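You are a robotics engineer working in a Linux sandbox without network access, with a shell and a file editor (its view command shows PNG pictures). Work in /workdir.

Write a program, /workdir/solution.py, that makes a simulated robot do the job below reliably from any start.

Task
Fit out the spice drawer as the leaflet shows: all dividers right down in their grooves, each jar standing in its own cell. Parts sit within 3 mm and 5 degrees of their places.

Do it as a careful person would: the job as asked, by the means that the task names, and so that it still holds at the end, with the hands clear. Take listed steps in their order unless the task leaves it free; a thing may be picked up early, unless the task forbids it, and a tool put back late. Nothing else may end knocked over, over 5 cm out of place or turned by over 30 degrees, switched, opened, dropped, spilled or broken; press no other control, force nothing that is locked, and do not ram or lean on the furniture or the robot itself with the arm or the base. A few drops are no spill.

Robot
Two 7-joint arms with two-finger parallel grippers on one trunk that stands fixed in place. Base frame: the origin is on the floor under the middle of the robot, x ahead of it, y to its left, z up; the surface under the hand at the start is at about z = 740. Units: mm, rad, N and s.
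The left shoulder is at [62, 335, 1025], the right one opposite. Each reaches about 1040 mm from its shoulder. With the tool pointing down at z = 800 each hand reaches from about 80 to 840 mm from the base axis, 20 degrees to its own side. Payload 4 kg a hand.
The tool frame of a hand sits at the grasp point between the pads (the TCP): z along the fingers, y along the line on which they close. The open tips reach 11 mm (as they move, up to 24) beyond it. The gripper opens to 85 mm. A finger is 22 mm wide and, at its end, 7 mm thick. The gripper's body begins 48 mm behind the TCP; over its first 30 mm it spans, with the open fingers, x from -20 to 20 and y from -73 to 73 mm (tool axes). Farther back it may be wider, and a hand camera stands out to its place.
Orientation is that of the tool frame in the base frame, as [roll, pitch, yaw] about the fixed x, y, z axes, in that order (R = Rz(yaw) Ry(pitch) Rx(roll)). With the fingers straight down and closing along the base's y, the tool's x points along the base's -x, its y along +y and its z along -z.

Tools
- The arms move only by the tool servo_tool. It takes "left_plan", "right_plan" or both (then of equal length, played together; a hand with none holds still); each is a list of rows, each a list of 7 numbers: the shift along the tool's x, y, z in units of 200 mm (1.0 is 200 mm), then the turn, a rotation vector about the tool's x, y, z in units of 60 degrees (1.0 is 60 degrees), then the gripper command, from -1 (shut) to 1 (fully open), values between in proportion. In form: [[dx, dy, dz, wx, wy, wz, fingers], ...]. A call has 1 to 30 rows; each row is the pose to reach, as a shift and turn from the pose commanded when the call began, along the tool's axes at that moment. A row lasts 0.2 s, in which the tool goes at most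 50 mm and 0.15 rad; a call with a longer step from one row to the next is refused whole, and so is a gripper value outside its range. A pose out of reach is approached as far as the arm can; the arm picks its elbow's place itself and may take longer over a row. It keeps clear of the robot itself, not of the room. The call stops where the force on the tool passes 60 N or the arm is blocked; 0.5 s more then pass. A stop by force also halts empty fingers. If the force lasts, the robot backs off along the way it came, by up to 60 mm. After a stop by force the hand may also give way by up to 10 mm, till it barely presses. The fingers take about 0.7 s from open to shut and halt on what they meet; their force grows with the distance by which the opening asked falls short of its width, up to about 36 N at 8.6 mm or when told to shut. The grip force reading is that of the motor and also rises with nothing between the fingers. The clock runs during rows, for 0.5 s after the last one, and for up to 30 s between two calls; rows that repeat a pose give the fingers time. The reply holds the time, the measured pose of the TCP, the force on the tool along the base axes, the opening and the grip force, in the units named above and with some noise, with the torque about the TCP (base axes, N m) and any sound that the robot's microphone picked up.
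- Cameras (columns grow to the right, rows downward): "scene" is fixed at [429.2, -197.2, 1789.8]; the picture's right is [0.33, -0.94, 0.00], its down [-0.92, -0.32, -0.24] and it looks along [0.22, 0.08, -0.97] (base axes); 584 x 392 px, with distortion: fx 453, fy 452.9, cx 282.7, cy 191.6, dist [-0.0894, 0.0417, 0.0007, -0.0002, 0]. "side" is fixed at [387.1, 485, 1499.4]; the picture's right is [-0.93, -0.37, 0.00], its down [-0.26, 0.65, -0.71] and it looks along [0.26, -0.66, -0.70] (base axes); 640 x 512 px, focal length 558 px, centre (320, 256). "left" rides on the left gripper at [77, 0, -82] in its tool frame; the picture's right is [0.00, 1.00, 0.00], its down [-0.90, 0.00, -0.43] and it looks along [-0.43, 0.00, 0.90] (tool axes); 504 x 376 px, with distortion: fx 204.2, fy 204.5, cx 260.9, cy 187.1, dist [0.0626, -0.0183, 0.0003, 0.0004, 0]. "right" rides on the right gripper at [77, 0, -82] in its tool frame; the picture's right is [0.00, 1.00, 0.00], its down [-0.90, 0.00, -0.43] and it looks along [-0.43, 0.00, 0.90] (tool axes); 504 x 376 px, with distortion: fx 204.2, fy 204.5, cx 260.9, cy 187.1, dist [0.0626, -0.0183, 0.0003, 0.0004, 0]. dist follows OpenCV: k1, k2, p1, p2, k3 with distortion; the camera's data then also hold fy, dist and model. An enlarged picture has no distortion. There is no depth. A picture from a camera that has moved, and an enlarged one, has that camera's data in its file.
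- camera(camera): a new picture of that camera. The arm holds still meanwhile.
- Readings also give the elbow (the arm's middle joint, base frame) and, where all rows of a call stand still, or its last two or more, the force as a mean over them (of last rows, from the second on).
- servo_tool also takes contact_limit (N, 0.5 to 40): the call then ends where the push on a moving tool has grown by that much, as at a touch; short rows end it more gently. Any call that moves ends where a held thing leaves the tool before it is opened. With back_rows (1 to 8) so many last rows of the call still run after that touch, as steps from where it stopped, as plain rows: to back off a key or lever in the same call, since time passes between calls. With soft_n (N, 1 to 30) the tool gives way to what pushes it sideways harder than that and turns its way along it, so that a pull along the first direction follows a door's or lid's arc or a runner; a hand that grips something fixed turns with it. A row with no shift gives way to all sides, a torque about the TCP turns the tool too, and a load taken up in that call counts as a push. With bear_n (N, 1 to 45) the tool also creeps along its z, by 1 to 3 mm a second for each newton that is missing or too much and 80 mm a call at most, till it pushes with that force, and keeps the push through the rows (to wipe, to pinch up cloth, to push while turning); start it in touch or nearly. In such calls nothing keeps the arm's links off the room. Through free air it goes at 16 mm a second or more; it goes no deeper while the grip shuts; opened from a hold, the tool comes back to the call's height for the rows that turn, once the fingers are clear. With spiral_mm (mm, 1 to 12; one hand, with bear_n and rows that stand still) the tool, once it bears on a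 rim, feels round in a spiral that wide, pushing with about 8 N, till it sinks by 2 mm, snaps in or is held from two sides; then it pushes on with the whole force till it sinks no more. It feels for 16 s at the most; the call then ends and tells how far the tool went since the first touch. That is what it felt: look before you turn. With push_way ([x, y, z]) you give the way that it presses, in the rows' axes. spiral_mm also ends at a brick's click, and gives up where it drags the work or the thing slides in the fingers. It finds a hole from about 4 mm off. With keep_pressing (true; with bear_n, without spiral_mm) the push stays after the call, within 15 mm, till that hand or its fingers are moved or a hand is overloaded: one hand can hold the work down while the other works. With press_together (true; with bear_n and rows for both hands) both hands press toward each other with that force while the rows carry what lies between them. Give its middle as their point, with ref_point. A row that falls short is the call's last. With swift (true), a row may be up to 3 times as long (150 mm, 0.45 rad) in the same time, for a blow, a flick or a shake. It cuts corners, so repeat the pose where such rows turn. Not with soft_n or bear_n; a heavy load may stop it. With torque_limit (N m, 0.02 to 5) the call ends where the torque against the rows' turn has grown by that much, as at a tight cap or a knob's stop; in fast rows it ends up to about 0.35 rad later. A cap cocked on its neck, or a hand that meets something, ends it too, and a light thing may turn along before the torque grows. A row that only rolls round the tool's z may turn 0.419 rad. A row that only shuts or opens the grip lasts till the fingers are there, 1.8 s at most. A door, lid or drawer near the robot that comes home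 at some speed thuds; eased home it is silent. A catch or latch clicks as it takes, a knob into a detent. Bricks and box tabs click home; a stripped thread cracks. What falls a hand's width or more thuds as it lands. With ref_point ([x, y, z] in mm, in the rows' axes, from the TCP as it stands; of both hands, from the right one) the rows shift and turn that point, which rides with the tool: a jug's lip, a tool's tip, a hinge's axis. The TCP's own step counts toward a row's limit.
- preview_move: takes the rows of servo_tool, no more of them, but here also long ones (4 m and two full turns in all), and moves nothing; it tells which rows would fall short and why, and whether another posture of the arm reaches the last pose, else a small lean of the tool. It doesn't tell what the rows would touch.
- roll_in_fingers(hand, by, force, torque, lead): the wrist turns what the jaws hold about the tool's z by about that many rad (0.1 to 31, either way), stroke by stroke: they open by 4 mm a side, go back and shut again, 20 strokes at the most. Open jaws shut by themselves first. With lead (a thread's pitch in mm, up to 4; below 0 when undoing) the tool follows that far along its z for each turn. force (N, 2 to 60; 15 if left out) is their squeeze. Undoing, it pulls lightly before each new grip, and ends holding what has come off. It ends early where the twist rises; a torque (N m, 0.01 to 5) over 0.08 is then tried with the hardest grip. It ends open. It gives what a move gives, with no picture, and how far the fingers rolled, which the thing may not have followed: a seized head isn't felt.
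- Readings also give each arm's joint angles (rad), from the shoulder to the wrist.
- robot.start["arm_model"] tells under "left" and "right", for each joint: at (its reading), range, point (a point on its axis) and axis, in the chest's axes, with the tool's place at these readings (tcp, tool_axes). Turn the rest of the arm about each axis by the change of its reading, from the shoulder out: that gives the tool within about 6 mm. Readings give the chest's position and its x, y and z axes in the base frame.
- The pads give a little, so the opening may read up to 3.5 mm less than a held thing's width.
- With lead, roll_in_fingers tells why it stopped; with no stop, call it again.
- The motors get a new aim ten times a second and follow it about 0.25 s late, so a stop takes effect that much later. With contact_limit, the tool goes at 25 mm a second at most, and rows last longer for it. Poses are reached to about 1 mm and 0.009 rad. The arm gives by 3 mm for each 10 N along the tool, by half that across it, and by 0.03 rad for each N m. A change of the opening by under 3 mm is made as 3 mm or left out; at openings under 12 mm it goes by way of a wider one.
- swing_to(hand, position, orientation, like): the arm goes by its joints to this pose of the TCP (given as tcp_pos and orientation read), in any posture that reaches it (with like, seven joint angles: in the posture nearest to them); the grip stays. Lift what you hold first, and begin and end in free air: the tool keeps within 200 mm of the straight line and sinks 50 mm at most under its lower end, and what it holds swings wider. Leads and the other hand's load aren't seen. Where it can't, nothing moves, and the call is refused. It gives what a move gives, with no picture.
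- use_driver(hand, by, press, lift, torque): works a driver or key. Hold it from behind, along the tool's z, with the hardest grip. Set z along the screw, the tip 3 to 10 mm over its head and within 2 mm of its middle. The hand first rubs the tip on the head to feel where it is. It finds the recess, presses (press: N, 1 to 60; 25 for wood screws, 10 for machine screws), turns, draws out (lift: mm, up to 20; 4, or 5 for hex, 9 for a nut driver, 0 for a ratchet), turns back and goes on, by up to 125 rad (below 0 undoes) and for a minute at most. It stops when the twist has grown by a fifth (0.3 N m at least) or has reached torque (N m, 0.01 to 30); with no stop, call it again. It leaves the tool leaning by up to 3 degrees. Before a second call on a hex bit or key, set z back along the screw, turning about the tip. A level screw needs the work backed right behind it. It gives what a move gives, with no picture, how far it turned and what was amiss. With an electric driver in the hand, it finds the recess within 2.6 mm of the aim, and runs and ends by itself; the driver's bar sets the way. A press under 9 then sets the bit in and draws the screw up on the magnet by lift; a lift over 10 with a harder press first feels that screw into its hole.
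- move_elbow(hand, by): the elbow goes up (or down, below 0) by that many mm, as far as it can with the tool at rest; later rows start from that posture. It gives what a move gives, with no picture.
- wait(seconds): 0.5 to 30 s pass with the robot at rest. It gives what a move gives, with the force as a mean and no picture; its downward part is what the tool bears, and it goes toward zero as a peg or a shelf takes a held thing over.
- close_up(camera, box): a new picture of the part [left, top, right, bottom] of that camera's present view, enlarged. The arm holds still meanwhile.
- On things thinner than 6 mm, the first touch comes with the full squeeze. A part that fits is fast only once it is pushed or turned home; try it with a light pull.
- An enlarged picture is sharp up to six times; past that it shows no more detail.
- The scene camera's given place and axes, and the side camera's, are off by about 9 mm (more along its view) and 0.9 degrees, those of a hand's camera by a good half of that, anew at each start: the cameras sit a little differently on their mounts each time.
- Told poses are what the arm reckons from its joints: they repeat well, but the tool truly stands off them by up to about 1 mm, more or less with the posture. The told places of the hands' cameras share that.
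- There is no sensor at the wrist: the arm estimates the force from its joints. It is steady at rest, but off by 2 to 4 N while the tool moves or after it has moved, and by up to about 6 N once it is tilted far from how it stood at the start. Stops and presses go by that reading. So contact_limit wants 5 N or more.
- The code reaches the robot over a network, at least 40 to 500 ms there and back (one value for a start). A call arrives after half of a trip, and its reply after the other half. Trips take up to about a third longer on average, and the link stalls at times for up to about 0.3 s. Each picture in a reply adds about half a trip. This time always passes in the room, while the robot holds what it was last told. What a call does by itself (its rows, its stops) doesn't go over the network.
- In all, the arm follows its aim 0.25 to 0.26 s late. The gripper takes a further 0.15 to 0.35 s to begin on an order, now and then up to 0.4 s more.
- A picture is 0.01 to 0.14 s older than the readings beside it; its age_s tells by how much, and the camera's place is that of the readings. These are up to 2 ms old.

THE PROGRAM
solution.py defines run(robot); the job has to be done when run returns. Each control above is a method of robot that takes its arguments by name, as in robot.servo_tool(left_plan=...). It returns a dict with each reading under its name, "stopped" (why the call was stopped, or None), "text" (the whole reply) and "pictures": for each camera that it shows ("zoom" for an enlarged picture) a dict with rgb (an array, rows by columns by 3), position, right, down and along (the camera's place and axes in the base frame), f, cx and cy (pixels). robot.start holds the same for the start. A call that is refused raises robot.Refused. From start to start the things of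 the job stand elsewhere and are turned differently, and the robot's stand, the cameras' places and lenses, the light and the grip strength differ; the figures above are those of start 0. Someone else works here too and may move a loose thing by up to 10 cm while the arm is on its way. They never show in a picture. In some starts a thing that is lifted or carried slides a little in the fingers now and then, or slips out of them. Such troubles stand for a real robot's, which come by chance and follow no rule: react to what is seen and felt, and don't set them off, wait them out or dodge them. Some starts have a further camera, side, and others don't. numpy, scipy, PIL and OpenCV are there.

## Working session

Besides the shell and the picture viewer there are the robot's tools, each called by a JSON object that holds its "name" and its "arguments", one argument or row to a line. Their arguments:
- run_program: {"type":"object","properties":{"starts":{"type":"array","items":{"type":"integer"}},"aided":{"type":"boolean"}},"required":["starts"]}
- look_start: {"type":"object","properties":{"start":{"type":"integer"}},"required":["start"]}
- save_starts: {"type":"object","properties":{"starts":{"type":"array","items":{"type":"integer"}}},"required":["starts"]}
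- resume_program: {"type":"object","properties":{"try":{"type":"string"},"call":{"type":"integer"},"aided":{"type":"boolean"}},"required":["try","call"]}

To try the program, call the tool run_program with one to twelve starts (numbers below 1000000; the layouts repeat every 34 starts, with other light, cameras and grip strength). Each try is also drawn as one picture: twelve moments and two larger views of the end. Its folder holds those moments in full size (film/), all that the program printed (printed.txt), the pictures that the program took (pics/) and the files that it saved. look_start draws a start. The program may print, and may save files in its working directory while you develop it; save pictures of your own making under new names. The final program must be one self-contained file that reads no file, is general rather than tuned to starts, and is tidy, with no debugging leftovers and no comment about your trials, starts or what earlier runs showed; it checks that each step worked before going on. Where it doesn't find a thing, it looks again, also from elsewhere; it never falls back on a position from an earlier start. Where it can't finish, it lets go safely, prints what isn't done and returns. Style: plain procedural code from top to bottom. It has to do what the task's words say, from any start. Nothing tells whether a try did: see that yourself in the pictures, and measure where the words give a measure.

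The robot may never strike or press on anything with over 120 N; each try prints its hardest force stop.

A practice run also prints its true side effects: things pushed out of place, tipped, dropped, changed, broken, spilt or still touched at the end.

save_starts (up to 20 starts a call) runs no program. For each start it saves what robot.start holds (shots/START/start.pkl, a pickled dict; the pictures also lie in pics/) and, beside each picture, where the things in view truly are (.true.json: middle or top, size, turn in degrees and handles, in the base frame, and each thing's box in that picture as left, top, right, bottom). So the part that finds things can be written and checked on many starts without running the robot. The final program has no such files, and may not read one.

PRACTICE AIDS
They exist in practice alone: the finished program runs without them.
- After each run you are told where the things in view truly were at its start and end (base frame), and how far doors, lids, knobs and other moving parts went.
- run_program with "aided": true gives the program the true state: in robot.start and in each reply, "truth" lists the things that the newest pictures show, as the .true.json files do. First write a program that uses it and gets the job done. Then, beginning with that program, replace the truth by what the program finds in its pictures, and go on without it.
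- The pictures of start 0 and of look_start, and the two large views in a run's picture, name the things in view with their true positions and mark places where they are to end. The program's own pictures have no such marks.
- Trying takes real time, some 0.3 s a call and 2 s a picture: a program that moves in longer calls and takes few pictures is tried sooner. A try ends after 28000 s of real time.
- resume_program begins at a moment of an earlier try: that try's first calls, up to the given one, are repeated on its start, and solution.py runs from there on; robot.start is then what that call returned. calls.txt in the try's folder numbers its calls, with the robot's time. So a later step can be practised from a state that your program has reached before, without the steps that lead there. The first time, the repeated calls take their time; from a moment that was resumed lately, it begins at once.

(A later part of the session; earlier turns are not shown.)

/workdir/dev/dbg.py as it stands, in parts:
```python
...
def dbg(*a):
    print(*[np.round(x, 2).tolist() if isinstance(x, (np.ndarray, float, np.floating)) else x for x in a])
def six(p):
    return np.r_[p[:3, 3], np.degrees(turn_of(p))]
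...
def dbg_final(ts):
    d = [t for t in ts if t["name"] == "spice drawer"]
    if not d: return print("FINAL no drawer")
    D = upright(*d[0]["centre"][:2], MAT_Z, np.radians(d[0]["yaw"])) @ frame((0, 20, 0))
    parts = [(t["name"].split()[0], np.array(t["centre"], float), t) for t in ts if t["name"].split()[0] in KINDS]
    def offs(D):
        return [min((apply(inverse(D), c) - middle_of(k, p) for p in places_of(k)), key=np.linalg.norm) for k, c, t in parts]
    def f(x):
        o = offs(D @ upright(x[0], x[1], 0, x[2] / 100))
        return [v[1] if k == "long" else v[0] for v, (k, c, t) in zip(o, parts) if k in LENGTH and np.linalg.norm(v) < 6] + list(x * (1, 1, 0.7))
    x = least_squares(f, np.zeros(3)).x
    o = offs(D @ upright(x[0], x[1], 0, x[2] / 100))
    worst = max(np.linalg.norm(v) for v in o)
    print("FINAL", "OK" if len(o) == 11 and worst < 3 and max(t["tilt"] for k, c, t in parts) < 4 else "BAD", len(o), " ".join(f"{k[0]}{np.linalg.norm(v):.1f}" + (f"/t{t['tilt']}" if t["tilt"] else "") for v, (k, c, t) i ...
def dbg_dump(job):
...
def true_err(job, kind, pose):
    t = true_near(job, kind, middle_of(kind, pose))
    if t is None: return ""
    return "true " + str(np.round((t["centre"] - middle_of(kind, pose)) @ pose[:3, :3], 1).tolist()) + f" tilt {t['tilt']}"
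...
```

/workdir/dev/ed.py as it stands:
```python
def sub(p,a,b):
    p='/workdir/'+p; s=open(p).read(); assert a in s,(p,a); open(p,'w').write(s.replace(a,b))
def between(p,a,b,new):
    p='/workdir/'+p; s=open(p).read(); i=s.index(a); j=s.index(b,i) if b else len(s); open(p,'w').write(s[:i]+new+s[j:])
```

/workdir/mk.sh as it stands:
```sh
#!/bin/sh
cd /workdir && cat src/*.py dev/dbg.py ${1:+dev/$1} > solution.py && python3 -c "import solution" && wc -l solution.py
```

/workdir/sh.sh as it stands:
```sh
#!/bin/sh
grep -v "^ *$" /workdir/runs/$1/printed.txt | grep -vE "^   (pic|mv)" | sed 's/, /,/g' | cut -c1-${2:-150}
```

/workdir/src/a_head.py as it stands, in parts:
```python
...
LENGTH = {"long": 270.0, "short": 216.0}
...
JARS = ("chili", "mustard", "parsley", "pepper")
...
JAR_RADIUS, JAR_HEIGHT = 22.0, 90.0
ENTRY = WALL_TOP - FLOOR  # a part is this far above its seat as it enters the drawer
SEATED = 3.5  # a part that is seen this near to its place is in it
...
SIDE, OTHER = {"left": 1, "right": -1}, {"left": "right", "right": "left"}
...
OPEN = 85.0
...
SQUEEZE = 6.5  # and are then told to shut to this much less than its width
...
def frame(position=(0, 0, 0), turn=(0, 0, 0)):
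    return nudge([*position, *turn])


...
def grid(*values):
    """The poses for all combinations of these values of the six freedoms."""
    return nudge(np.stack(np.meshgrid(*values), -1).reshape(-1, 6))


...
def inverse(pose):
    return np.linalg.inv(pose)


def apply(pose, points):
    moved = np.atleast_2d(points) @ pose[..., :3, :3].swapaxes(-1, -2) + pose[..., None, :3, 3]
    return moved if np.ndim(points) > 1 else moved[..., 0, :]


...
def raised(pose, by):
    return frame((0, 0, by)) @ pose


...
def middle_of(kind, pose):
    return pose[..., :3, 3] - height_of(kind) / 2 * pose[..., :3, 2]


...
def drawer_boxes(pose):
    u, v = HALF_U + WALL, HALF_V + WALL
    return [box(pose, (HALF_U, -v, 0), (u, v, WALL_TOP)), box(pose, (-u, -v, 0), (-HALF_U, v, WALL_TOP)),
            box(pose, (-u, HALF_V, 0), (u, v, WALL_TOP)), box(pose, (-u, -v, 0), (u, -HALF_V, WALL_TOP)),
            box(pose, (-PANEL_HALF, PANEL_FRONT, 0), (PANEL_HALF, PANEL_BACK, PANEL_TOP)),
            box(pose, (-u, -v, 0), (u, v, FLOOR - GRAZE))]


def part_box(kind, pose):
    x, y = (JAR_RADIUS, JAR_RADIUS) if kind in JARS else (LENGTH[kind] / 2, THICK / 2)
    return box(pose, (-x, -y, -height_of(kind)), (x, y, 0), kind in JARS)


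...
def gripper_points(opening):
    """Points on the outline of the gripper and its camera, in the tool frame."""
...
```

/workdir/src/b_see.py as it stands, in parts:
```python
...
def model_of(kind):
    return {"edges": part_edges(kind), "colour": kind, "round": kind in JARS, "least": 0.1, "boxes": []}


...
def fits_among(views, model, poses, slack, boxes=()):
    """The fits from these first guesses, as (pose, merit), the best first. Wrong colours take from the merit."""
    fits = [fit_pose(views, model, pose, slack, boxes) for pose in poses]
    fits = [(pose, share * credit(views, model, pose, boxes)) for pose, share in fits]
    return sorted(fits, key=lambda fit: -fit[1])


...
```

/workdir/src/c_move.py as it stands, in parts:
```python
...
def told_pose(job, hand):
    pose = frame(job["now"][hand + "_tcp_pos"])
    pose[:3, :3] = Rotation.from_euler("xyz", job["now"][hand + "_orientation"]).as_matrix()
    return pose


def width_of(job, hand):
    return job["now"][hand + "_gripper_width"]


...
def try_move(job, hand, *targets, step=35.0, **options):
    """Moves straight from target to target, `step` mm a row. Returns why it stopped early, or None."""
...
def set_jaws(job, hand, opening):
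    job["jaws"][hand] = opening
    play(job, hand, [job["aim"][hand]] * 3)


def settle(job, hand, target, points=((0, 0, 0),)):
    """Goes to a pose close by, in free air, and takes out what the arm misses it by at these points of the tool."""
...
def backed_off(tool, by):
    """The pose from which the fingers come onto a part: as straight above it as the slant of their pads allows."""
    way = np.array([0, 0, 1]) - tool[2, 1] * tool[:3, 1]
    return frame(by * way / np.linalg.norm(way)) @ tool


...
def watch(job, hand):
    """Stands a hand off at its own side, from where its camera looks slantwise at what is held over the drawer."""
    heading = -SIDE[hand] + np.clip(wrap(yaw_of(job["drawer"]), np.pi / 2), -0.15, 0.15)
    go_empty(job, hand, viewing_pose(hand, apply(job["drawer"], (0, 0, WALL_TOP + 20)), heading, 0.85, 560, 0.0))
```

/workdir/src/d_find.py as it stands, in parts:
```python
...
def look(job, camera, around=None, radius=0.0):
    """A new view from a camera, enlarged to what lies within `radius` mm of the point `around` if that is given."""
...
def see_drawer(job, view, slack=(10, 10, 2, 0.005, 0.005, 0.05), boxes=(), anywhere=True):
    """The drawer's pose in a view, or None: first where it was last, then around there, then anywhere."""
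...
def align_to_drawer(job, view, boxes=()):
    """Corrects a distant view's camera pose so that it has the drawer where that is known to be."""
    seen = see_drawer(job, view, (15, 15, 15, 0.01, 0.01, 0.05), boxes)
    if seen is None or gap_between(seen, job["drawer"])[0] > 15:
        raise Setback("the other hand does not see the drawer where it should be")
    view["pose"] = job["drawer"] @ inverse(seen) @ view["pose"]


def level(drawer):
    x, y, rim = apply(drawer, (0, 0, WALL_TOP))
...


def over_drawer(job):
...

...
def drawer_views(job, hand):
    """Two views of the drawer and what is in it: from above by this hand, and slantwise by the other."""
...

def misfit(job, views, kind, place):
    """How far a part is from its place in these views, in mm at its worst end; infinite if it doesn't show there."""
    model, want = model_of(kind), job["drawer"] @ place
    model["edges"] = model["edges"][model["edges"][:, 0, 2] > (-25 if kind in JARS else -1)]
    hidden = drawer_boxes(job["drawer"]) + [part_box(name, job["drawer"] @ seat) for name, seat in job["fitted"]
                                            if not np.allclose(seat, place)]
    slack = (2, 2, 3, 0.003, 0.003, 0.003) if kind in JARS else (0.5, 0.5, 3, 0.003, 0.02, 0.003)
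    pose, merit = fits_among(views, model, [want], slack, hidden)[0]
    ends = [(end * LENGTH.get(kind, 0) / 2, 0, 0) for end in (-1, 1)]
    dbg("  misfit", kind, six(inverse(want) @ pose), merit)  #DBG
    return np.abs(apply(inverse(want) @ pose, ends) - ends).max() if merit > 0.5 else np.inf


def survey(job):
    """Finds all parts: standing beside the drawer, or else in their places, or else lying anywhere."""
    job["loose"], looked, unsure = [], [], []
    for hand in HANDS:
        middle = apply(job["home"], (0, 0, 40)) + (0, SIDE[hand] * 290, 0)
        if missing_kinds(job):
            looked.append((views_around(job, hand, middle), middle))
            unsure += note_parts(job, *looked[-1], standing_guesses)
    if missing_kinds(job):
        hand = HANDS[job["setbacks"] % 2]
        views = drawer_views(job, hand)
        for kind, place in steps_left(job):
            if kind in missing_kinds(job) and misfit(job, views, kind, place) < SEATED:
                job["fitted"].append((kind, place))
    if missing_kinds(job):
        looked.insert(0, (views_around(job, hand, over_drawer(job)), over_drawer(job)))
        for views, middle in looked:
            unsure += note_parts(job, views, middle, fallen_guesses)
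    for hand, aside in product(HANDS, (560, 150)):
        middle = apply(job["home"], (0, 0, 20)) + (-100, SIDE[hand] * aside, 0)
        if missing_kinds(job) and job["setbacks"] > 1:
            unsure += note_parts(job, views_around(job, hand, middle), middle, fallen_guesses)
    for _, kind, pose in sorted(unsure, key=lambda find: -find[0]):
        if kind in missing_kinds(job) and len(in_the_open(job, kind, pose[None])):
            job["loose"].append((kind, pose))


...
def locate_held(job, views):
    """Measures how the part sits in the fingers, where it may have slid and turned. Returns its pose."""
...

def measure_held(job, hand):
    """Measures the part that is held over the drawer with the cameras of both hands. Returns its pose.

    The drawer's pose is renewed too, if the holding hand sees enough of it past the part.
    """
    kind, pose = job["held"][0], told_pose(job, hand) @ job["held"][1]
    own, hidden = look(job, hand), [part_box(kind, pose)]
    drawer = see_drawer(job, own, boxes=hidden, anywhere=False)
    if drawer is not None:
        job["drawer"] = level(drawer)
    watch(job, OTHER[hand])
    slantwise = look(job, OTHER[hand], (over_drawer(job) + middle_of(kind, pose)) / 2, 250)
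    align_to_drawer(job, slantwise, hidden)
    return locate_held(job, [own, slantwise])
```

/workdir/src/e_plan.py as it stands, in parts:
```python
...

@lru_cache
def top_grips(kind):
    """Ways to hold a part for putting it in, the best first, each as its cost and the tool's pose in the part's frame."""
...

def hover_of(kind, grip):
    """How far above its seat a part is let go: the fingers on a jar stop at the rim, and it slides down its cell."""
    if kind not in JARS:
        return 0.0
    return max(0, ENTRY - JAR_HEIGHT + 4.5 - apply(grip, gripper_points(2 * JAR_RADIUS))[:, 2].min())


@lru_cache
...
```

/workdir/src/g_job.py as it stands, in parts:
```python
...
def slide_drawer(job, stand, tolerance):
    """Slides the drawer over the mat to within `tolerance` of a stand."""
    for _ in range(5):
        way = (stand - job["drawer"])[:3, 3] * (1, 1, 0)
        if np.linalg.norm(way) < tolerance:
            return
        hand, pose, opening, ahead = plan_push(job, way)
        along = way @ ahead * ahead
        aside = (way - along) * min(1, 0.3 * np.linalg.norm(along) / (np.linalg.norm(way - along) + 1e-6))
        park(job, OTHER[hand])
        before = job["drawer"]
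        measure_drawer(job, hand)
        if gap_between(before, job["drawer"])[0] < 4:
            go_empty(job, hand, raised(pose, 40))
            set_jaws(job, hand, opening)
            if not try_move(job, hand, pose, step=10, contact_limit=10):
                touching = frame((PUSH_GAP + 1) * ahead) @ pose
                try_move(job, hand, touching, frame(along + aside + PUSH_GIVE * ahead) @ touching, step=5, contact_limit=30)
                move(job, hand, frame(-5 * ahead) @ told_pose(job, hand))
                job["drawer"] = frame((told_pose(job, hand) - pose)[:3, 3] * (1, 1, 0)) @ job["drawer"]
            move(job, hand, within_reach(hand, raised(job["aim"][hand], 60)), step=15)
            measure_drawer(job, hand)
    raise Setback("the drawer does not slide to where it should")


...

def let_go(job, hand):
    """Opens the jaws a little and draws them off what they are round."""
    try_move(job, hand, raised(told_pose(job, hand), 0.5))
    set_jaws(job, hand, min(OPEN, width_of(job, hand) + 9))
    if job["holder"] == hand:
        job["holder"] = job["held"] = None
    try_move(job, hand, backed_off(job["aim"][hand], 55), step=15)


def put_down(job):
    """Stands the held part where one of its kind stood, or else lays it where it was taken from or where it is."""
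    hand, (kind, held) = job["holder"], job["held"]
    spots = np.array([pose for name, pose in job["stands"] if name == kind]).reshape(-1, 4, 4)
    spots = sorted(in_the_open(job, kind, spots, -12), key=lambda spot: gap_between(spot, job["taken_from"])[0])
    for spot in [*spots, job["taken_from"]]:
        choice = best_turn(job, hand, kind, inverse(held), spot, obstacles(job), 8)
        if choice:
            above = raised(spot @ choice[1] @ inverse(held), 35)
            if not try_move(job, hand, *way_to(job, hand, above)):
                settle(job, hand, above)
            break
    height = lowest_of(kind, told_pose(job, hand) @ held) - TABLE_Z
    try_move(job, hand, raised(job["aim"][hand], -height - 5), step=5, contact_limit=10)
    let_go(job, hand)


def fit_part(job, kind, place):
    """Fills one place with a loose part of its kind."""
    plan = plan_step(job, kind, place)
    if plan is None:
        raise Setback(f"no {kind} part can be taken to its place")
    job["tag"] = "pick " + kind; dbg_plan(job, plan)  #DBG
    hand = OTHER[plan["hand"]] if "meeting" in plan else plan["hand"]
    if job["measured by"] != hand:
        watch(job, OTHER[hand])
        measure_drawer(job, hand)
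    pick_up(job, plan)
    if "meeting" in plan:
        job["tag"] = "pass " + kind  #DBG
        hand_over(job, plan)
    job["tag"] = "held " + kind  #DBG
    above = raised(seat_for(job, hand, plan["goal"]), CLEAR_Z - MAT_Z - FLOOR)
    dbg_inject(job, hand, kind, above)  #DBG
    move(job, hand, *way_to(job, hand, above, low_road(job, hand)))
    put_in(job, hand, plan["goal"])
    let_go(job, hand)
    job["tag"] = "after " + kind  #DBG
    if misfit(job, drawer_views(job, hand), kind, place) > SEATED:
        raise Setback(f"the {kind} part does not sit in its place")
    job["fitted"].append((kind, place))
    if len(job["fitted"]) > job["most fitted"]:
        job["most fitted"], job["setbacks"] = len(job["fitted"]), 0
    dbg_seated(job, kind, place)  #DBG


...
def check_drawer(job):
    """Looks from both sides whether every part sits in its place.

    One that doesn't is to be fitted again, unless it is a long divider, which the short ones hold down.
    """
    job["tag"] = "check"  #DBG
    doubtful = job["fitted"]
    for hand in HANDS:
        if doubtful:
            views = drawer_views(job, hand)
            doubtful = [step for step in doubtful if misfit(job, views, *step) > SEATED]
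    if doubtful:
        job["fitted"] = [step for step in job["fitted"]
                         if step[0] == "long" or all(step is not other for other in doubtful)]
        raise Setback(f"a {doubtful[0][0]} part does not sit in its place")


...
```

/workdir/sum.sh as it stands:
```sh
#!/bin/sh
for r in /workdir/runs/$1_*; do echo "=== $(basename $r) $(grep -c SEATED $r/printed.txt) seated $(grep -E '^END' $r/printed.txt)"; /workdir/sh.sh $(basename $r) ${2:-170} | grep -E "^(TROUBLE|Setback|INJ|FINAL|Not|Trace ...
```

```bash
cd /workdir && python3 - <<'EOF'
import sys; sys.path.insert(0,'dev')
from ed import *
between('src/e_plan.py','def hover_of','@lru_cache\ndef turns_of','''def hover_of(kind, grip):
    """How far above its seat a part is let go: the fingers on a jar stop at the rim, and it slides down its cell."""
    room = JAR_HEIGHT - ENTRY + apply(grip, gripper_points(2 * JAR_RADIUS))[:, 2].min()
    return 5.5 - room if kind in JARS and room < 2.5 else 0.0


''')
between('src/d_find.py','def misfit','def survey','''def pose_in_place(job, views, kind, place):
    """A part's pose relative to its place, from what stands out of the drawer; None if it doesn't show there."""
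    model, want = model_of(kind), job["drawer"] @ place
    model["edges"] = model["edges"][model["edges"][:, 0, 2] > (-25 if kind in JARS else -1)]
    hidden = drawer_boxes(job["drawer"]) + [part_box(name, job["drawer"] @ seat) for name, seat in job["fitted"]
                                            if not np.allclose(seat, place)]
    slack = (2, 2, 3, 0.003, 0.003, 0.003) if kind in JARS else (0.5, 0.5, 3, 0.003, 0.02, 0.003)
    play = (-1.5, 1.5) if kind in JARS else 0
    pose, merit = fits_among(views, model, want @ grid(play, play, 0, 0, 0, 0), slack, hidden)[0]
    dbg("  misfit", kind, six(inverse(want) @ pose), merit, true_err(job, kind, pose))  #DBG
    return inverse(want) @ pose if merit > 0.5 else None


def is_seated(job, views, kind, place):
    offset, ends = pose_in_place(job, views, kind, place), [(end * LENGTH.get(kind, 0) / 2, 0, 0) for end in (-1, 1)]
    return offset is not None and np.abs(apply(offset, ends) - ends).max() < SEATED


''')
sub('src/d_find.py','misfit(job, views, kind, place) < SEATED','is_seated(job, views, kind, place)')
sub('src/g_job.py','misfit(job, drawer_views(job, hand), kind, place) > SEATED','not is_seated(job, drawer_views(job, hand), kind, place)')
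sub('src/g_job.py','if misfit(job, views, *step) > SEATED]','if not is_seated(job, views, *step)]')
between('src/d_find.py','def measure_held',None,'''def work_views(job, hand, kind, pose):
    """Views by both hands of a part that this hand has over or in the drawer.

    The drawer's pose is renewed too, if the hand sees enough of it past the part.
    """
    own, hidden = look(job, hand), [part_box(kind, pose)]
    drawer = see_drawer(job, own, boxes=hidden, anywhere=False)
    if drawer is not None:
        job["drawer"] = level(drawer)
    watch(job, OTHER[hand])
    slantwise = look(job, OTHER[hand], (over_drawer(job) + middle_of(kind, pose)) / 2, 250)
    align_to_drawer(job, slantwise, hidden)
    return [own, slantwise]


def measure_held(job, hand):
    kind, held = job["held"]
    return locate_held(job, work_views(job, hand, kind, told_pose(job, hand) @ held))
''')
between('src/g_job.py','def let_go','def put_down','''def release(job, hand):
    try_move(job, hand, raised(told_pose(job, hand), 0.5))
    set_jaws(job, hand, min(OPEN, width_of(job, hand) + 9))
    if job["holder"] == hand:
        job["holder"] = job["held"] = None


def withdraw(job, hand):
    try_move(job, hand, backed_off(job["aim"][hand], 55), step=15)


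def centre_jar(job, hand, kind, place):
    """Takes a jar that stands off the middle of its cell, between the open fingers, again and sets it right."""
    for _ in range(3):
        offset = pose_in_place(job, work_views(job, hand, kind, job["drawer"] @ place), kind, place)
        if offset is None or np.linalg.norm(offset[:2, 3]) < 1.3 or abs(offset[2, 3]) > SEATED:
            return
        held = inverse(told_pose(job, hand)) @ job["drawer"] @ place @ frame(offset[:3, 3])
        held[1, 3] = 0
        job["aim"][hand] = told_pose(job, hand)
        set_jaws(job, hand, 2 * JAR_RADIUS - SQUEEZE)
        job["holder"], job["held"] = hand, (kind, held)
        seat = job["drawer"] @ place @ inverse(held)
        settle(job, hand, raised(seat, 3))
        try_move(job, hand, raised(job["aim"][hand], -9), step=2, contact_limit=6)
        release(job, hand)


''')
sub('src/g_job.py','''contact_limit=10)
    let_go(job, hand)
''','''contact_limit=10)
    release(job, hand)
    withdraw(job, hand)
''')
sub('src/g_job.py','''    let_go(job, hand)
    job["tag"] = "after''','''    release(job, hand)
    if kind in JARS:
        job["tag"] = "centre " + kind  #DBG
        centre_jar(job, hand, kind, place)
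    withdraw(job, hand)
    job["tag"] = "after''')
sub('src/g_job.py','''            let_go(job, hand)
''','''            release(job, hand)
            withdraw(job, hand)
''')
sub('dev/dbg.py','''f"{k[0]}{np.linalg.norm(v):.1f}" + (''','''f"{k[0]}{np.linalg.norm(v):.1f}" + (f"({v[0]:.1f},{v[1]:.1f})" if k in JARS else "") + (''')
EOF
grep -n "let_go\|misfit(" src/*.py; ./mk.sh plain.py
```

```text
1719 solution.py
```

{"name": "run_program", "arguments": {
  "starts": [41,42,46,47,48,49],
  "aided": true
}}

```text
start 41: the program ran to its end; ended at 687 s after 386 calls; force stops 0; side effects: none; picture: runs/021_start41/film.png
truly, at the start (base frame, mm): spice drawer middle [693.0, -93.0, 800.0], turned -91.0 degrees; long divider middle [691.0, 107.0, 782.0], turned -1.0 degrees; long divider middle [691.0, 150.0, 782.0], turned -1.0 degrees; long divider middle [692.0, 193.0, 782.0], turned -1.0 degrees; short divider middle [685.0, -293.0, 782.0], turned -1.0 degrees; short divider middle [685.0, -336.0, 782.0], turned -1.0 degrees; short divider middle [684.0, -379.0, 782.0], turned -1.0 degrees; short divider middle [684.0, -422.0, 782.0], turned -1.0 degrees; chili jar middle [817.0, 252.0, 799.0], turned -80.0 degrees; mustard jar middle [731.0, 258.0, 799.0], turned -99.0 degrees; parsley jar middle [655.0, 259.0, 799.0], turned -87.0 degrees; pepper jar middle [579.0, 260.0, 799.0], turned -75.0 degrees
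truly, at the end (base frame, mm): spice drawer middle [692.0, -93.0, 800.0], turned -91.0 degrees; long divider middle [766.0, -94.0, 794.0], turned 89.0 degrees; long divider middle [658.0, -92.0, 794.0], turned -91.0 degrees; long divider middle [712.0, -93.0, 794.0], turned -91.0 degrees; short divider middle [711.0, -174.0, 794.0], turned -1.0 degrees; short divider middle [712.0, -120.0, 794.0], turned -1.0 degrees; short divider middle [713.0, -12.0, 794.0], turned -1.0 degrees; short divider middle [713.0, -66.0, 794.0], turned -1.0 degrees; chili jar middle [794.0, 14.0, 811.0], turned -99.0 degrees; mustard jar middle [793.0, -40.0, 811.0], turned -135.0 degrees; parsley jar middle [792.0, -93.0, 811.0], turned -133.0 degrees; pepper jar middle [793.0, -149.0, 811.0], turned -39.0 degrees

start 42: the program ran to its end; ended at 861 s after 437 calls; force stops 0; side effects: none; picture: runs/021_start42/film.png
truly, at the start (base frame, mm): spice drawer middle [693.0, -50.0, 800.0], turned -89.0 degrees; long divider middle [685.0, 150.0, 782.0], turned 1.0 degrees; long divider middle [685.0, 193.0, 782.0], turned 1.0 degrees; long divider middle [684.0, 236.0, 782.0], turned 1.0 degrees; short divider middle [691.0, -250.0, 782.0], turned 1.0 degrees; short divider middle [692.0, -293.0, 782.0], turned 1.0 degrees; short divider middle [692.0, -336.0, 782.0], turned 1.0 degrees; short divider middle [693.0, -379.0, 782.0], turned 1.0 degrees; chili jar middle [797.0, 304.0, 799.0], turned -109.0 degrees; mustard jar middle [721.0, 302.0, 799.0], turned -97.0 degrees; parsley jar middle [650.0, 289.0, 799.0], turned -95.0 degrees; pepper jar middle [569.0, 300.0, 799.0], turned -73.0 degrees
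truly, at the end (base frame, mm): spice drawer middle [691.0, -49.0, 800.0], turned -89.0 degrees; long divider middle [765.0, -48.0, 794.0], turned -89.0 degrees; long divider middle [711.0, -49.0, 794.0], turned -89.0 degrees; long divider middle [657.0, -50.0, 794.0], turned -89.0 degrees; short divider middle [712.0, -130.0, 794.0], turned 1.0 degrees; short divider middle [710.0, 32.0, 794.0], turned 1.0 degrees; short divider middle [710.0, -22.0, 794.0], turned 1.0 degrees; short divider middle [711.0, -76.0, 794.0], turned 1.0 degrees; chili jar middle [791.0, 61.0, 811.0], turned -109.0 degrees; mustard jar middle [791.0, 7.0, 811.0], turned -164.0 degrees; parsley jar middle [791.0, -47.0, 811.0], turned -155.0 degrees; pepper jar middle [793.0, -102.0, 811.0], turned -128.0 degrees

start 46: the program ran to its end; ended at 779 s after 401 calls; force stops 0; side effects: none; picture: runs/021_start46/film.png
truly, at the start (base frame, mm): spice drawer middle [752.0, -77.0, 800.0], turned -86.0 degrees; long divider middle [732.0, 122.0, 782.0], turned 4.0 degrees; long divider middle [729.0, 165.0, 782.0], turned 4.0 degrees; long divider middle [726.0, 208.0, 782.0], turned 4.0 degrees; short divider middle [762.0, -276.0, 782.0], turned 4.0 degrees; short divider middle [765.0, -319.0, 782.0], turned 4.0 degrees; short divider middle [768.0, -362.0, 782.0], turned 4.0 degrees; short divider middle [771.0, -405.0, 782.0], turned 4.0 degrees; chili jar middle [835.0, 282.0, 799.0], turned -106.0 degrees; mustard jar middle [761.0, 262.0, 799.0], turned 166.0 degrees; parsley jar middle [671.0, 283.0, 799.0], turned 97.0 degrees; pepper jar middle [608.0, 266.0, 799.0], turned -70.0 degrees
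truly, at the end (base frame, mm): spice drawer middle [750.0, -76.0, 800.0], turned -85.0 degrees; long divider middle [824.0, -70.0, 794.0], turned -85.0 degrees; long divider middle [716.0, -79.0, 794.0], turned -85.0 degrees; long divider middle [770.0, -74.0, 794.0], turned -85.0 degrees; short divider middle [767.0, -47.0, 794.0], turned 5.0 degrees; short divider middle [763.0, 7.0, 794.0], turned 5.0 degrees; short divider middle [772.0, -101.0, 794.0], turned 5.0 degrees; short divider middle [776.0, -155.0, 794.0], turned 5.0 degrees; chili jar middle [841.0, 40.0, 811.0], turned -108.0 degrees; mustard jar middle [844.0, -13.0, 811.0], turned 111.0 degrees; parsley jar middle [851.0, -66.0, 811.0], turned 37.0 degrees; pepper jar middle [855.0, -121.0, 811.0], turned -98.0 degrees

start 47: the program ran to its end; ended at 746 s after 425 calls; force stops 0; side effects: none; picture: runs/021_start47/film.png
truly, at the start (base frame, mm): spice drawer middle [703.0, -123.0, 800.0], turned -9.0 degrees; long divider middle [708.0, 78.0, 782.0], turned 1.0 degrees; long divider middle [707.0, 121.0, 782.0], turned 1.0 degrees; long divider middle [706.0, 164.0, 782.0], turned 1.0 degrees; short divider middle [715.0, -322.0, 782.0], turned 1.0 degrees; short divider middle [716.0, -365.0, 782.0], turned 1.0 degrees; short divider middle [717.0, -408.0, 782.0], turned 1.0 degrees; short divider middle [717.0, -451.0, 782.0], turned 1.0 degrees; chili jar middle [812.0, 212.0, 799.0], turned -1.0 degrees; mustard jar middle [743.0, 231.0, 799.0], turned -97.0 degrees; parsley jar middle [660.0, 223.0, 799.0], turned -68.0 degrees; pepper jar middle [591.0, 228.0, 799.0], turned -73.0 degrees; spice drawer kit board middle [711.0, -122.0, 754.0],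 turned -89.0 degrees
truly, at the end (base frame, mm): spice drawer middle [688.0, -132.0, 800.0], turned -8.0 degrees; long divider middle [691.0, -112.0, 794.0], turned -8.0 degrees; long divider middle [698.0, -59.0, 794.0], turned -8.0 degrees; long divider middle [683.0, -166.0, 794.0], turned -8.0 degrees; short divider middle [717.0, -116.0, 794.0], turned 82.0 degrees; short divider middle [611.0, -101.0, 794.0], turned 81.0 degrees; short divider middle [664.0, -108.0, 794.0], turned 82.0 degrees; short divider middle [770.0, -124.0, 794.0], turned 82.0 degrees; chili jar middle [594.0, -16.0, 811.0], turned -11.0 degrees; mustard jar middle [649.0, -24.0, 811.0], turned -104.0 degrees; parsley jar middle [702.0, -32.0, 811.0], turned -62.0 degrees; pepper jar middle [755.0, -42.0, 811.0], turned -92.0 degrees

start 48: the program ran to its end; ended at 893 s after 439 calls; force stops 0; side effects: none; picture: runs/021_start48/film.png
truly, at the start (base frame, mm): spice drawer middle [736.0, -85.0, 800.0], turned -4.0 degrees; long divider middle [726.0, 79.0, 782.0], turned 0.0 degrees; long divider middle [727.0, 122.0, 782.0], turned 0.0 degrees; long divider middle [727.0, 165.0, 782.0], turned 0.0 degrees; short divider middle [723.0, -321.0, 782.0], turned 0.0 degrees; short divider middle [722.0, -364.0, 782.0], turned 0.0 degrees; short divider middle [722.0, -407.0, 782.0], turned 0.0 degrees; short divider middle [722.0, -450.0, 782.0], turned 0.0 degrees; chili jar middle [841.0, 230.0, 799.0], turned -110.0 degrees; mustard jar middle [765.0, 231.0, 799.0], turned -98.0 degrees; parsley jar middle [689.0, 231.0, 799.0], turned -86.0 degrees; pepper jar middle [613.0, 232.0, 799.0], turned -74.0 degrees
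truly, at the end (base frame, mm): spice drawer middle [740.0, -93.0, 800.0], turned -4.0 degrees; long divider middle [741.0, -73.0, 794.0], turned -4.0 degrees; long divider middle [745.0, -19.0, 794.0], turned -4.0 degrees; long divider middle [737.0, -127.0, 794.0], turned -4.0 degrees; short divider middle [660.0, -66.0, 794.0], turned 86.0 degrees; short divider middle [714.0, -71.0, 794.0], turned 86.0 degrees; short divider middle [768.0, -75.0, 794.0], turned 86.0 degrees; short divider middle [822.0, -79.0, 794.0], turned 86.0 degrees; chili jar middle [640.0, 16.0, 811.0], turned -132.0 degrees; mustard jar middle [693.0, 12.0, 811.0], turned -108.0 degrees; parsley jar middle [747.0, 9.0, 811.0], turned -89.0 degrees; pepper jar middle [801.0, 4.0, 811.0], turned -97.0 degrees

start 49: the program ran to its end; ended at 901 s after 456 calls; force stops 0; side effects: none; picture: runs/021_start49/film.png
truly, at the start (base frame, mm): spice drawer middle [700.0, -106.0, 800.0], turned -89.0 degrees; long divider middle [692.0, 93.0, 782.0], turned 1.0 degrees; long divider middle [692.0, 136.0, 782.0], turned 1.0 degrees; long divider middle [691.0, 179.0, 782.0], turned 1.0 degrees; short divider middle [697.0, -307.0, 782.0], turned 1.0 degrees; short divider middle [698.0, -350.0, 782.0], turned 1.0 degrees; short divider middle [698.0, -393.0, 782.0], turned 1.0 degrees; short divider middle [699.0, -436.0, 782.0], turned 1.0 degrees; chili jar middle [800.0, 233.0, 799.0], turned 3.0 degrees; mustard jar middle [728.0, 246.0, 799.0], turned -97.0 degrees; parsley jar middle [652.0, 245.0, 799.0], turned -85.0 degrees; pepper jar middle [559.0, 252.0, 799.0], turned -140.0 degrees; spice drawer kit board middle [695.0, -107.0, 754.0], turned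 -89.0 degrees
truly, at the end (base frame, mm): spice drawer middle [699.0, -106.0, 800.0], turned -89.0 degrees; long divider middle [773.0, -105.0, 794.0], turned 91.0 degrees; long divider middle [719.0, -106.0, 794.0], turned -89.0 degrees; long divider middle [665.0, -107.0, 794.0], turned -89.0 degrees; short divider middle [719.0, -133.0, 794.0], turned 1.0 degrees; short divider middle [718.0, -25.0, 794.0], turned 1.0 degrees; short divider middle [719.0, -79.0, 794.0], turned 1.0 degrees; short divider middle [720.0, -187.0, 794.0], turned 1.0 degrees; chili jar middle [798.0, 3.0, 811.0], turned 1.0 degrees; mustard jar middle [799.0, -50.0, 811.0], turned -144.0 degrees; parsley jar middle [799.0, -104.0, 811.0], turned -126.0 degrees; pepper jar middle [800.0, -158.0, 811.0], turned 8.0 degrees
```

```bash
cd /workdir && ./sum.sh 021; awk '/pic.*centre/{p=1} /^SEATED/{if(p)print; p=0} p' runs/021_start41/printed.txt | grep -v "   pic" | sed 's/, /,/g; s/ q \[[^]]*\]//' | cut -c1-150 | head -70
```

```text
=== 021_start41 11 seated END 686.4
FINAL OK 11 l0.0 l0.1 l0.1 s0.4 s0.5 s0.4 s0.5 c1.0(-0.5,-0.9) m1.0(-0.5,-0.9) p1.8(-1.5,-1.0) p1.1(0.5,1.0)
=== 021_start42 11 seated END 860.1
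Setback: the right hand did not get through its move (stopped in row 4 (right hand): the held thing left the tool; the commanded pose is now the measured one).
TROUBLE 461.6 held short
Setback: the right hand did not get through its move (the arm fell short).
TROUBLE 502.6 calib
FINAL OK 11 l0.0 l0.1 l0.1 s0.4 s0.4 s0.5 s0.5 c1.0(-0.5,0.9) m0.5(-0.5,-0.0) p1.1(-0.5,-1.0) p0.5(0.5,0.1)
=== 021_start46 11 seated END 778.1
FINAL OK 11 l0.7 l0.3 l0.0 s0.6 s0.3 s0.3 s1.1 c0.7(0.6,-0.3) m1.9(-0.3,-1.9) p1.0(-0.9,0.4) p0.4(0.2,-0.4)
=== 021_start47 11 seated END 745.3
FINAL OK 11 l0.5 l0.2 l0.2 s0.3 s0.7 s0.6 s0.9 c1.4(-1.0,0.9) m0.8(0.6,0.6) p0.2(0.2,0.1) p2.4(0.0,-2.4)
=== 021_start48 10 seated END 892.5
Setback: the parsley part does not sit in its place.
TROUBLE 698.1 after parsley
FINAL OK 11 l0.1 l0.2 l0.3 s1.4 s0.2 s0.1 s0.4 c1.2(1.0,0.8) m0.5(0.1,0.5) p1.2(0.2,1.2) p0.4(0.4,-0.0)
=== 021_start49 11 seated END 900.6
Setback: the part cannot be put in as it is held.
TROUBLE 652.5 held pepper
== pepper right cost 148.21 tips [14.0,-0.0,-64.0] hlc [-0.0,0.0,-1.0] MEET [675.0,-127.0,937.0,-84.0,-27.0,17.0] [672.0,-79.0,955.0,80.0,-26.0,-17.0]
FINAL OK 11 l0.0 l0.1 l0.1 s0.5 s0.4 s0.5 s0.4 c0.5(0.5,-0.1) m0.5(-0.5,-0.0) p1.1(-0.5,-1.0) p1.1(-0.5,-0.9)
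  drawer 0.97 vs last [-1.3,0.5,0.6,0.2,0.5,0.1] vs true [-2.6,0.3,1.0,0.2,0.5,0.1]
  drawer 0.89 vs last [1.4,1.8,-0.6,-0.1,-0.0,-0.2] vs true [-0.6,1.8,0.5,-0.1,-0.0,-0.1]
  misfit chili [0.2,0.19,5.03,0.03,0.0,0.0] 0.6 true [2.2,0.1,-6.1] tilt 0
   mv l 496.0 [763.4,14.8,916.5] hlc [-16,20,0] err [-0.2,0.2,0.8] [-4,-2,-3] F [-1.0,0.0,-2.2] w 52.9   
   mv l 498.8 [620.3,-92.0,965.5] hlc [0,23,0] err [0.2,-0.6,1.2] [-4,-2,-6] F [-1.3,0.9,-0.5] w 85.1   
  drawer 0.96 vs last [2.5,-0.7,-3.3,-0.0,-0.2,-0.0] vs true [0.5,-0.7,-2.2,-0.0,-0.2,0.1]
  drawer 0.86 vs last [-1.3,2.7,2.4,-0.0,0.1,-0.1] vs true [-1.1,2.0,0.2,-0.0,0.1,0.0]
  misfit chili [0.13,-0.07,-0.3,-0.06,0.14,-0.0] 0.96 true [0.0,1.0,2.5] tilt 0
SEATED chili 498.8 true [0.1,0.9,2.2] tilt 0
  drawer 0.99 vs last [-0.4,-0.6,-0.3,-0.2,0.3,-0.0] vs true [-1.3,-0.9,0.6,-0.2,0.3,0.1]
  drawer 0.88 vs last [0.3,2.4,-0.2,-0.1,-0.0,-0.1] vs true [-0.5,1.7,0.4,-0.1,-0.0,-0.0]
  misfit mustard [0.28,-0.25,-0.36,0.08,-0.07,-0.0] 0.82 true [0.9,-0.0,-0.3] tilt 0
   mv l 536.6 [764.1,-39.5,917.6] hlc [-45,23,0] err [0.5,0.4,0.8] [2,0,0] F [-0.3,-0.3,-2.2] w 52.9   
   mv l 539.7 [619.8,-92.9,965.1] hlc [0,23,0] err [0.4,-0.4,1.2] [-3,-2,-1] F [-0.1,0.3,-0.5] w 84.8   
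  drawer 0.97 vs last [1.1,0.3,-2.9,-0.0,-0.2,-0.0] vs true [0.2,-0.4,-2.3,-0.0,-0.2,0.0]
  drawer 0.84 vs last [-0.8,2.2,2.6,-0.0,0.1,-0.0] vs true [-0.9,1.9,0.3,-0.0,0.1,0.0]
  misfit mustard [-0.31,-0.65,-0.23,0.03,0.14,-0.0] 0.93 true [0.8,0.1,2.5] tilt 0
SEATED mustard 539.7 true [0.3,-0.5,2.3] tilt 0
  drawer 0.98 vs last [-0.2,-0.0,-0.1,-0.2,0.4,0.0] vs true [-1.4,-0.5,0.2,-0.2,0.4,0.0]
  drawer 0.91 vs last [0.5,2.0,0.3,-0.1,0.0,-0.1] vs true [-0.4,1.7,0.5,-0.1,0.0,-0.0]
  misfit parsley [-0.83,-0.23,-0.67,0.02,-0.03,-0.0] 0.85 true [1.1,-0.5,0.5] tilt 0
   mv l 576.2 [761.5,-91.5,915.1] hlc [-46,29,0] err [-0.2,0.4,-0.2] [0,0,0] F [-0.6,-0.6,-1.3] w 52.9   
   mv l 579.5 [618.6,-92.1,964.1] hlc [0,23,0] err [-1.2,0.3,0.7] [1,5,2] F [-0.8,0.0,-0.3] w 84.8   
  drawer 0.96 vs last [1.3,-0.1,-2.4,0.0,-0.1,0.0] vs true [0.4,-0.4,-2.3,0.0,-0.1,0.1]
  drawer 0.88 vs last [-1.2,2.4,2.6,-0.0,0.1,-0.1] vs true [-1.0,2.0,0.3,-0.0,0.1,-0.0]
  misfit parsley [-1.25,-0.19,-0.41,-0.2,0.15,-0.0] 0.84 true [0.4,-0.2,2.7] tilt 0
SEATED parsley 579.5 true [-0.9,-0.6,2.3] tilt 0
  drawer 1.0 vs last [1.0,-0.2,0.7,-0.2,-0.4,-0.1] vs true [-0.1,0.9,0.8,-0.2,-0.4,-0.0]
  drawer 0.94 vs last [1.9,-2.2,1.9,-0.0,-0.0,0.0] vs true [1.2,-1.1,2.7,-0.0,-0.0,-0.0]
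  misfit pepper [-0.41,-1.4,-1.3,0.06,0.09,0.0] 0.71 true [-0.6,-1.9,0.5] tilt 0
   mv r 635.1 [764.1,-148.4,862.0] hlc [59,25,0] err [0.0,0.1,0.1] [0,0,0] F [-0.6,0.2,1.3] w 42.3   
   !CHANGED pepper jar [764.0,-149.0,811.0] yaw -39.0 tilt 0 [766.0,856.0] from [761.0,-147.0,811.0]
   mv r 636.0 [764.1,-148.7,866.2] hlc [59,25,0] err [-0.1,-0.6,0.0] [0,0,0] F [0.5,0.2,-0.6] w 42.3   
   mv r 637.8 [764.4,-148.7,861.8] hlc [59,25,0] err [0.2,-0.6,4.6] [0,0,0] F [0.2,0.2,3.1] w 42.3 6 stopped in row 5 (right hand): the force on the t
   mv r 638.7 [764.4,-148.7,861.8] hlc [59,25,0] err [0.0,0.0,-0.5] [0,0,0] F [-1.3,-1.0,6.1] w 42.3   
   mv r 640.3 [764.4,-148.7,861.8] hlc [59,25,0] err [0.0,0.0,-0.5] [0,0,0] F [0.3,0.4,2.4] w 51.5   
  drawer 0.99 vs last [0.6,-0.1,-0.0,-0.1,-0.4,0.0] vs true [-0.1,1.1,0.7,-0.1,-0.4,-0.0]
  drawer 0.93 vs last [1.9,-2.3,1.9,-0.0,-0.0,0.0] vs true [1.2,-1.0,2.7,-0.0,-0.0,-0.0]
  misfit pepper [-0.65,0.27,0.17,-0.0,0.0,0.0] 0.77 true [1.5,-0.5,-0.9] tilt 0
   mv r 642.5 [763.6,-148.1,917.9] hlc [59,25,0] err [-0.6,0.5,0.6] [0,0,0] F [0.1,-0.4,-0.1] w 51.5   
   mv r 646.1 [620.4,-92.9,963.9] hlc [0,23,0] err [-0.9,-0.2,-0.1] [3,0,-4] F [-1.4,0.4,0.8] w 85.1   
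  drawer 0.96 vs last [0.3,0.0,-1.5,0.1,0.1,-0.0] vs true [-0.4,1.3,-0.8,0.1,0.1,-0.0]
  drawer 0.9 vs last [1.8,-2.2,3.1,-0.0,-0.1,-0.0] vs true [1.5,-1.0,2.4,-0.0,-0.1,-0.0]
  misfit pepper [0.9,0.87,-0.06,-0.3,0.19,0.01] 0.8 true [-0.3,-0.8,0.8] tilt 0
SEATED pepper 646.1 true [0.4,-0.2,0.8] tilt 0
```

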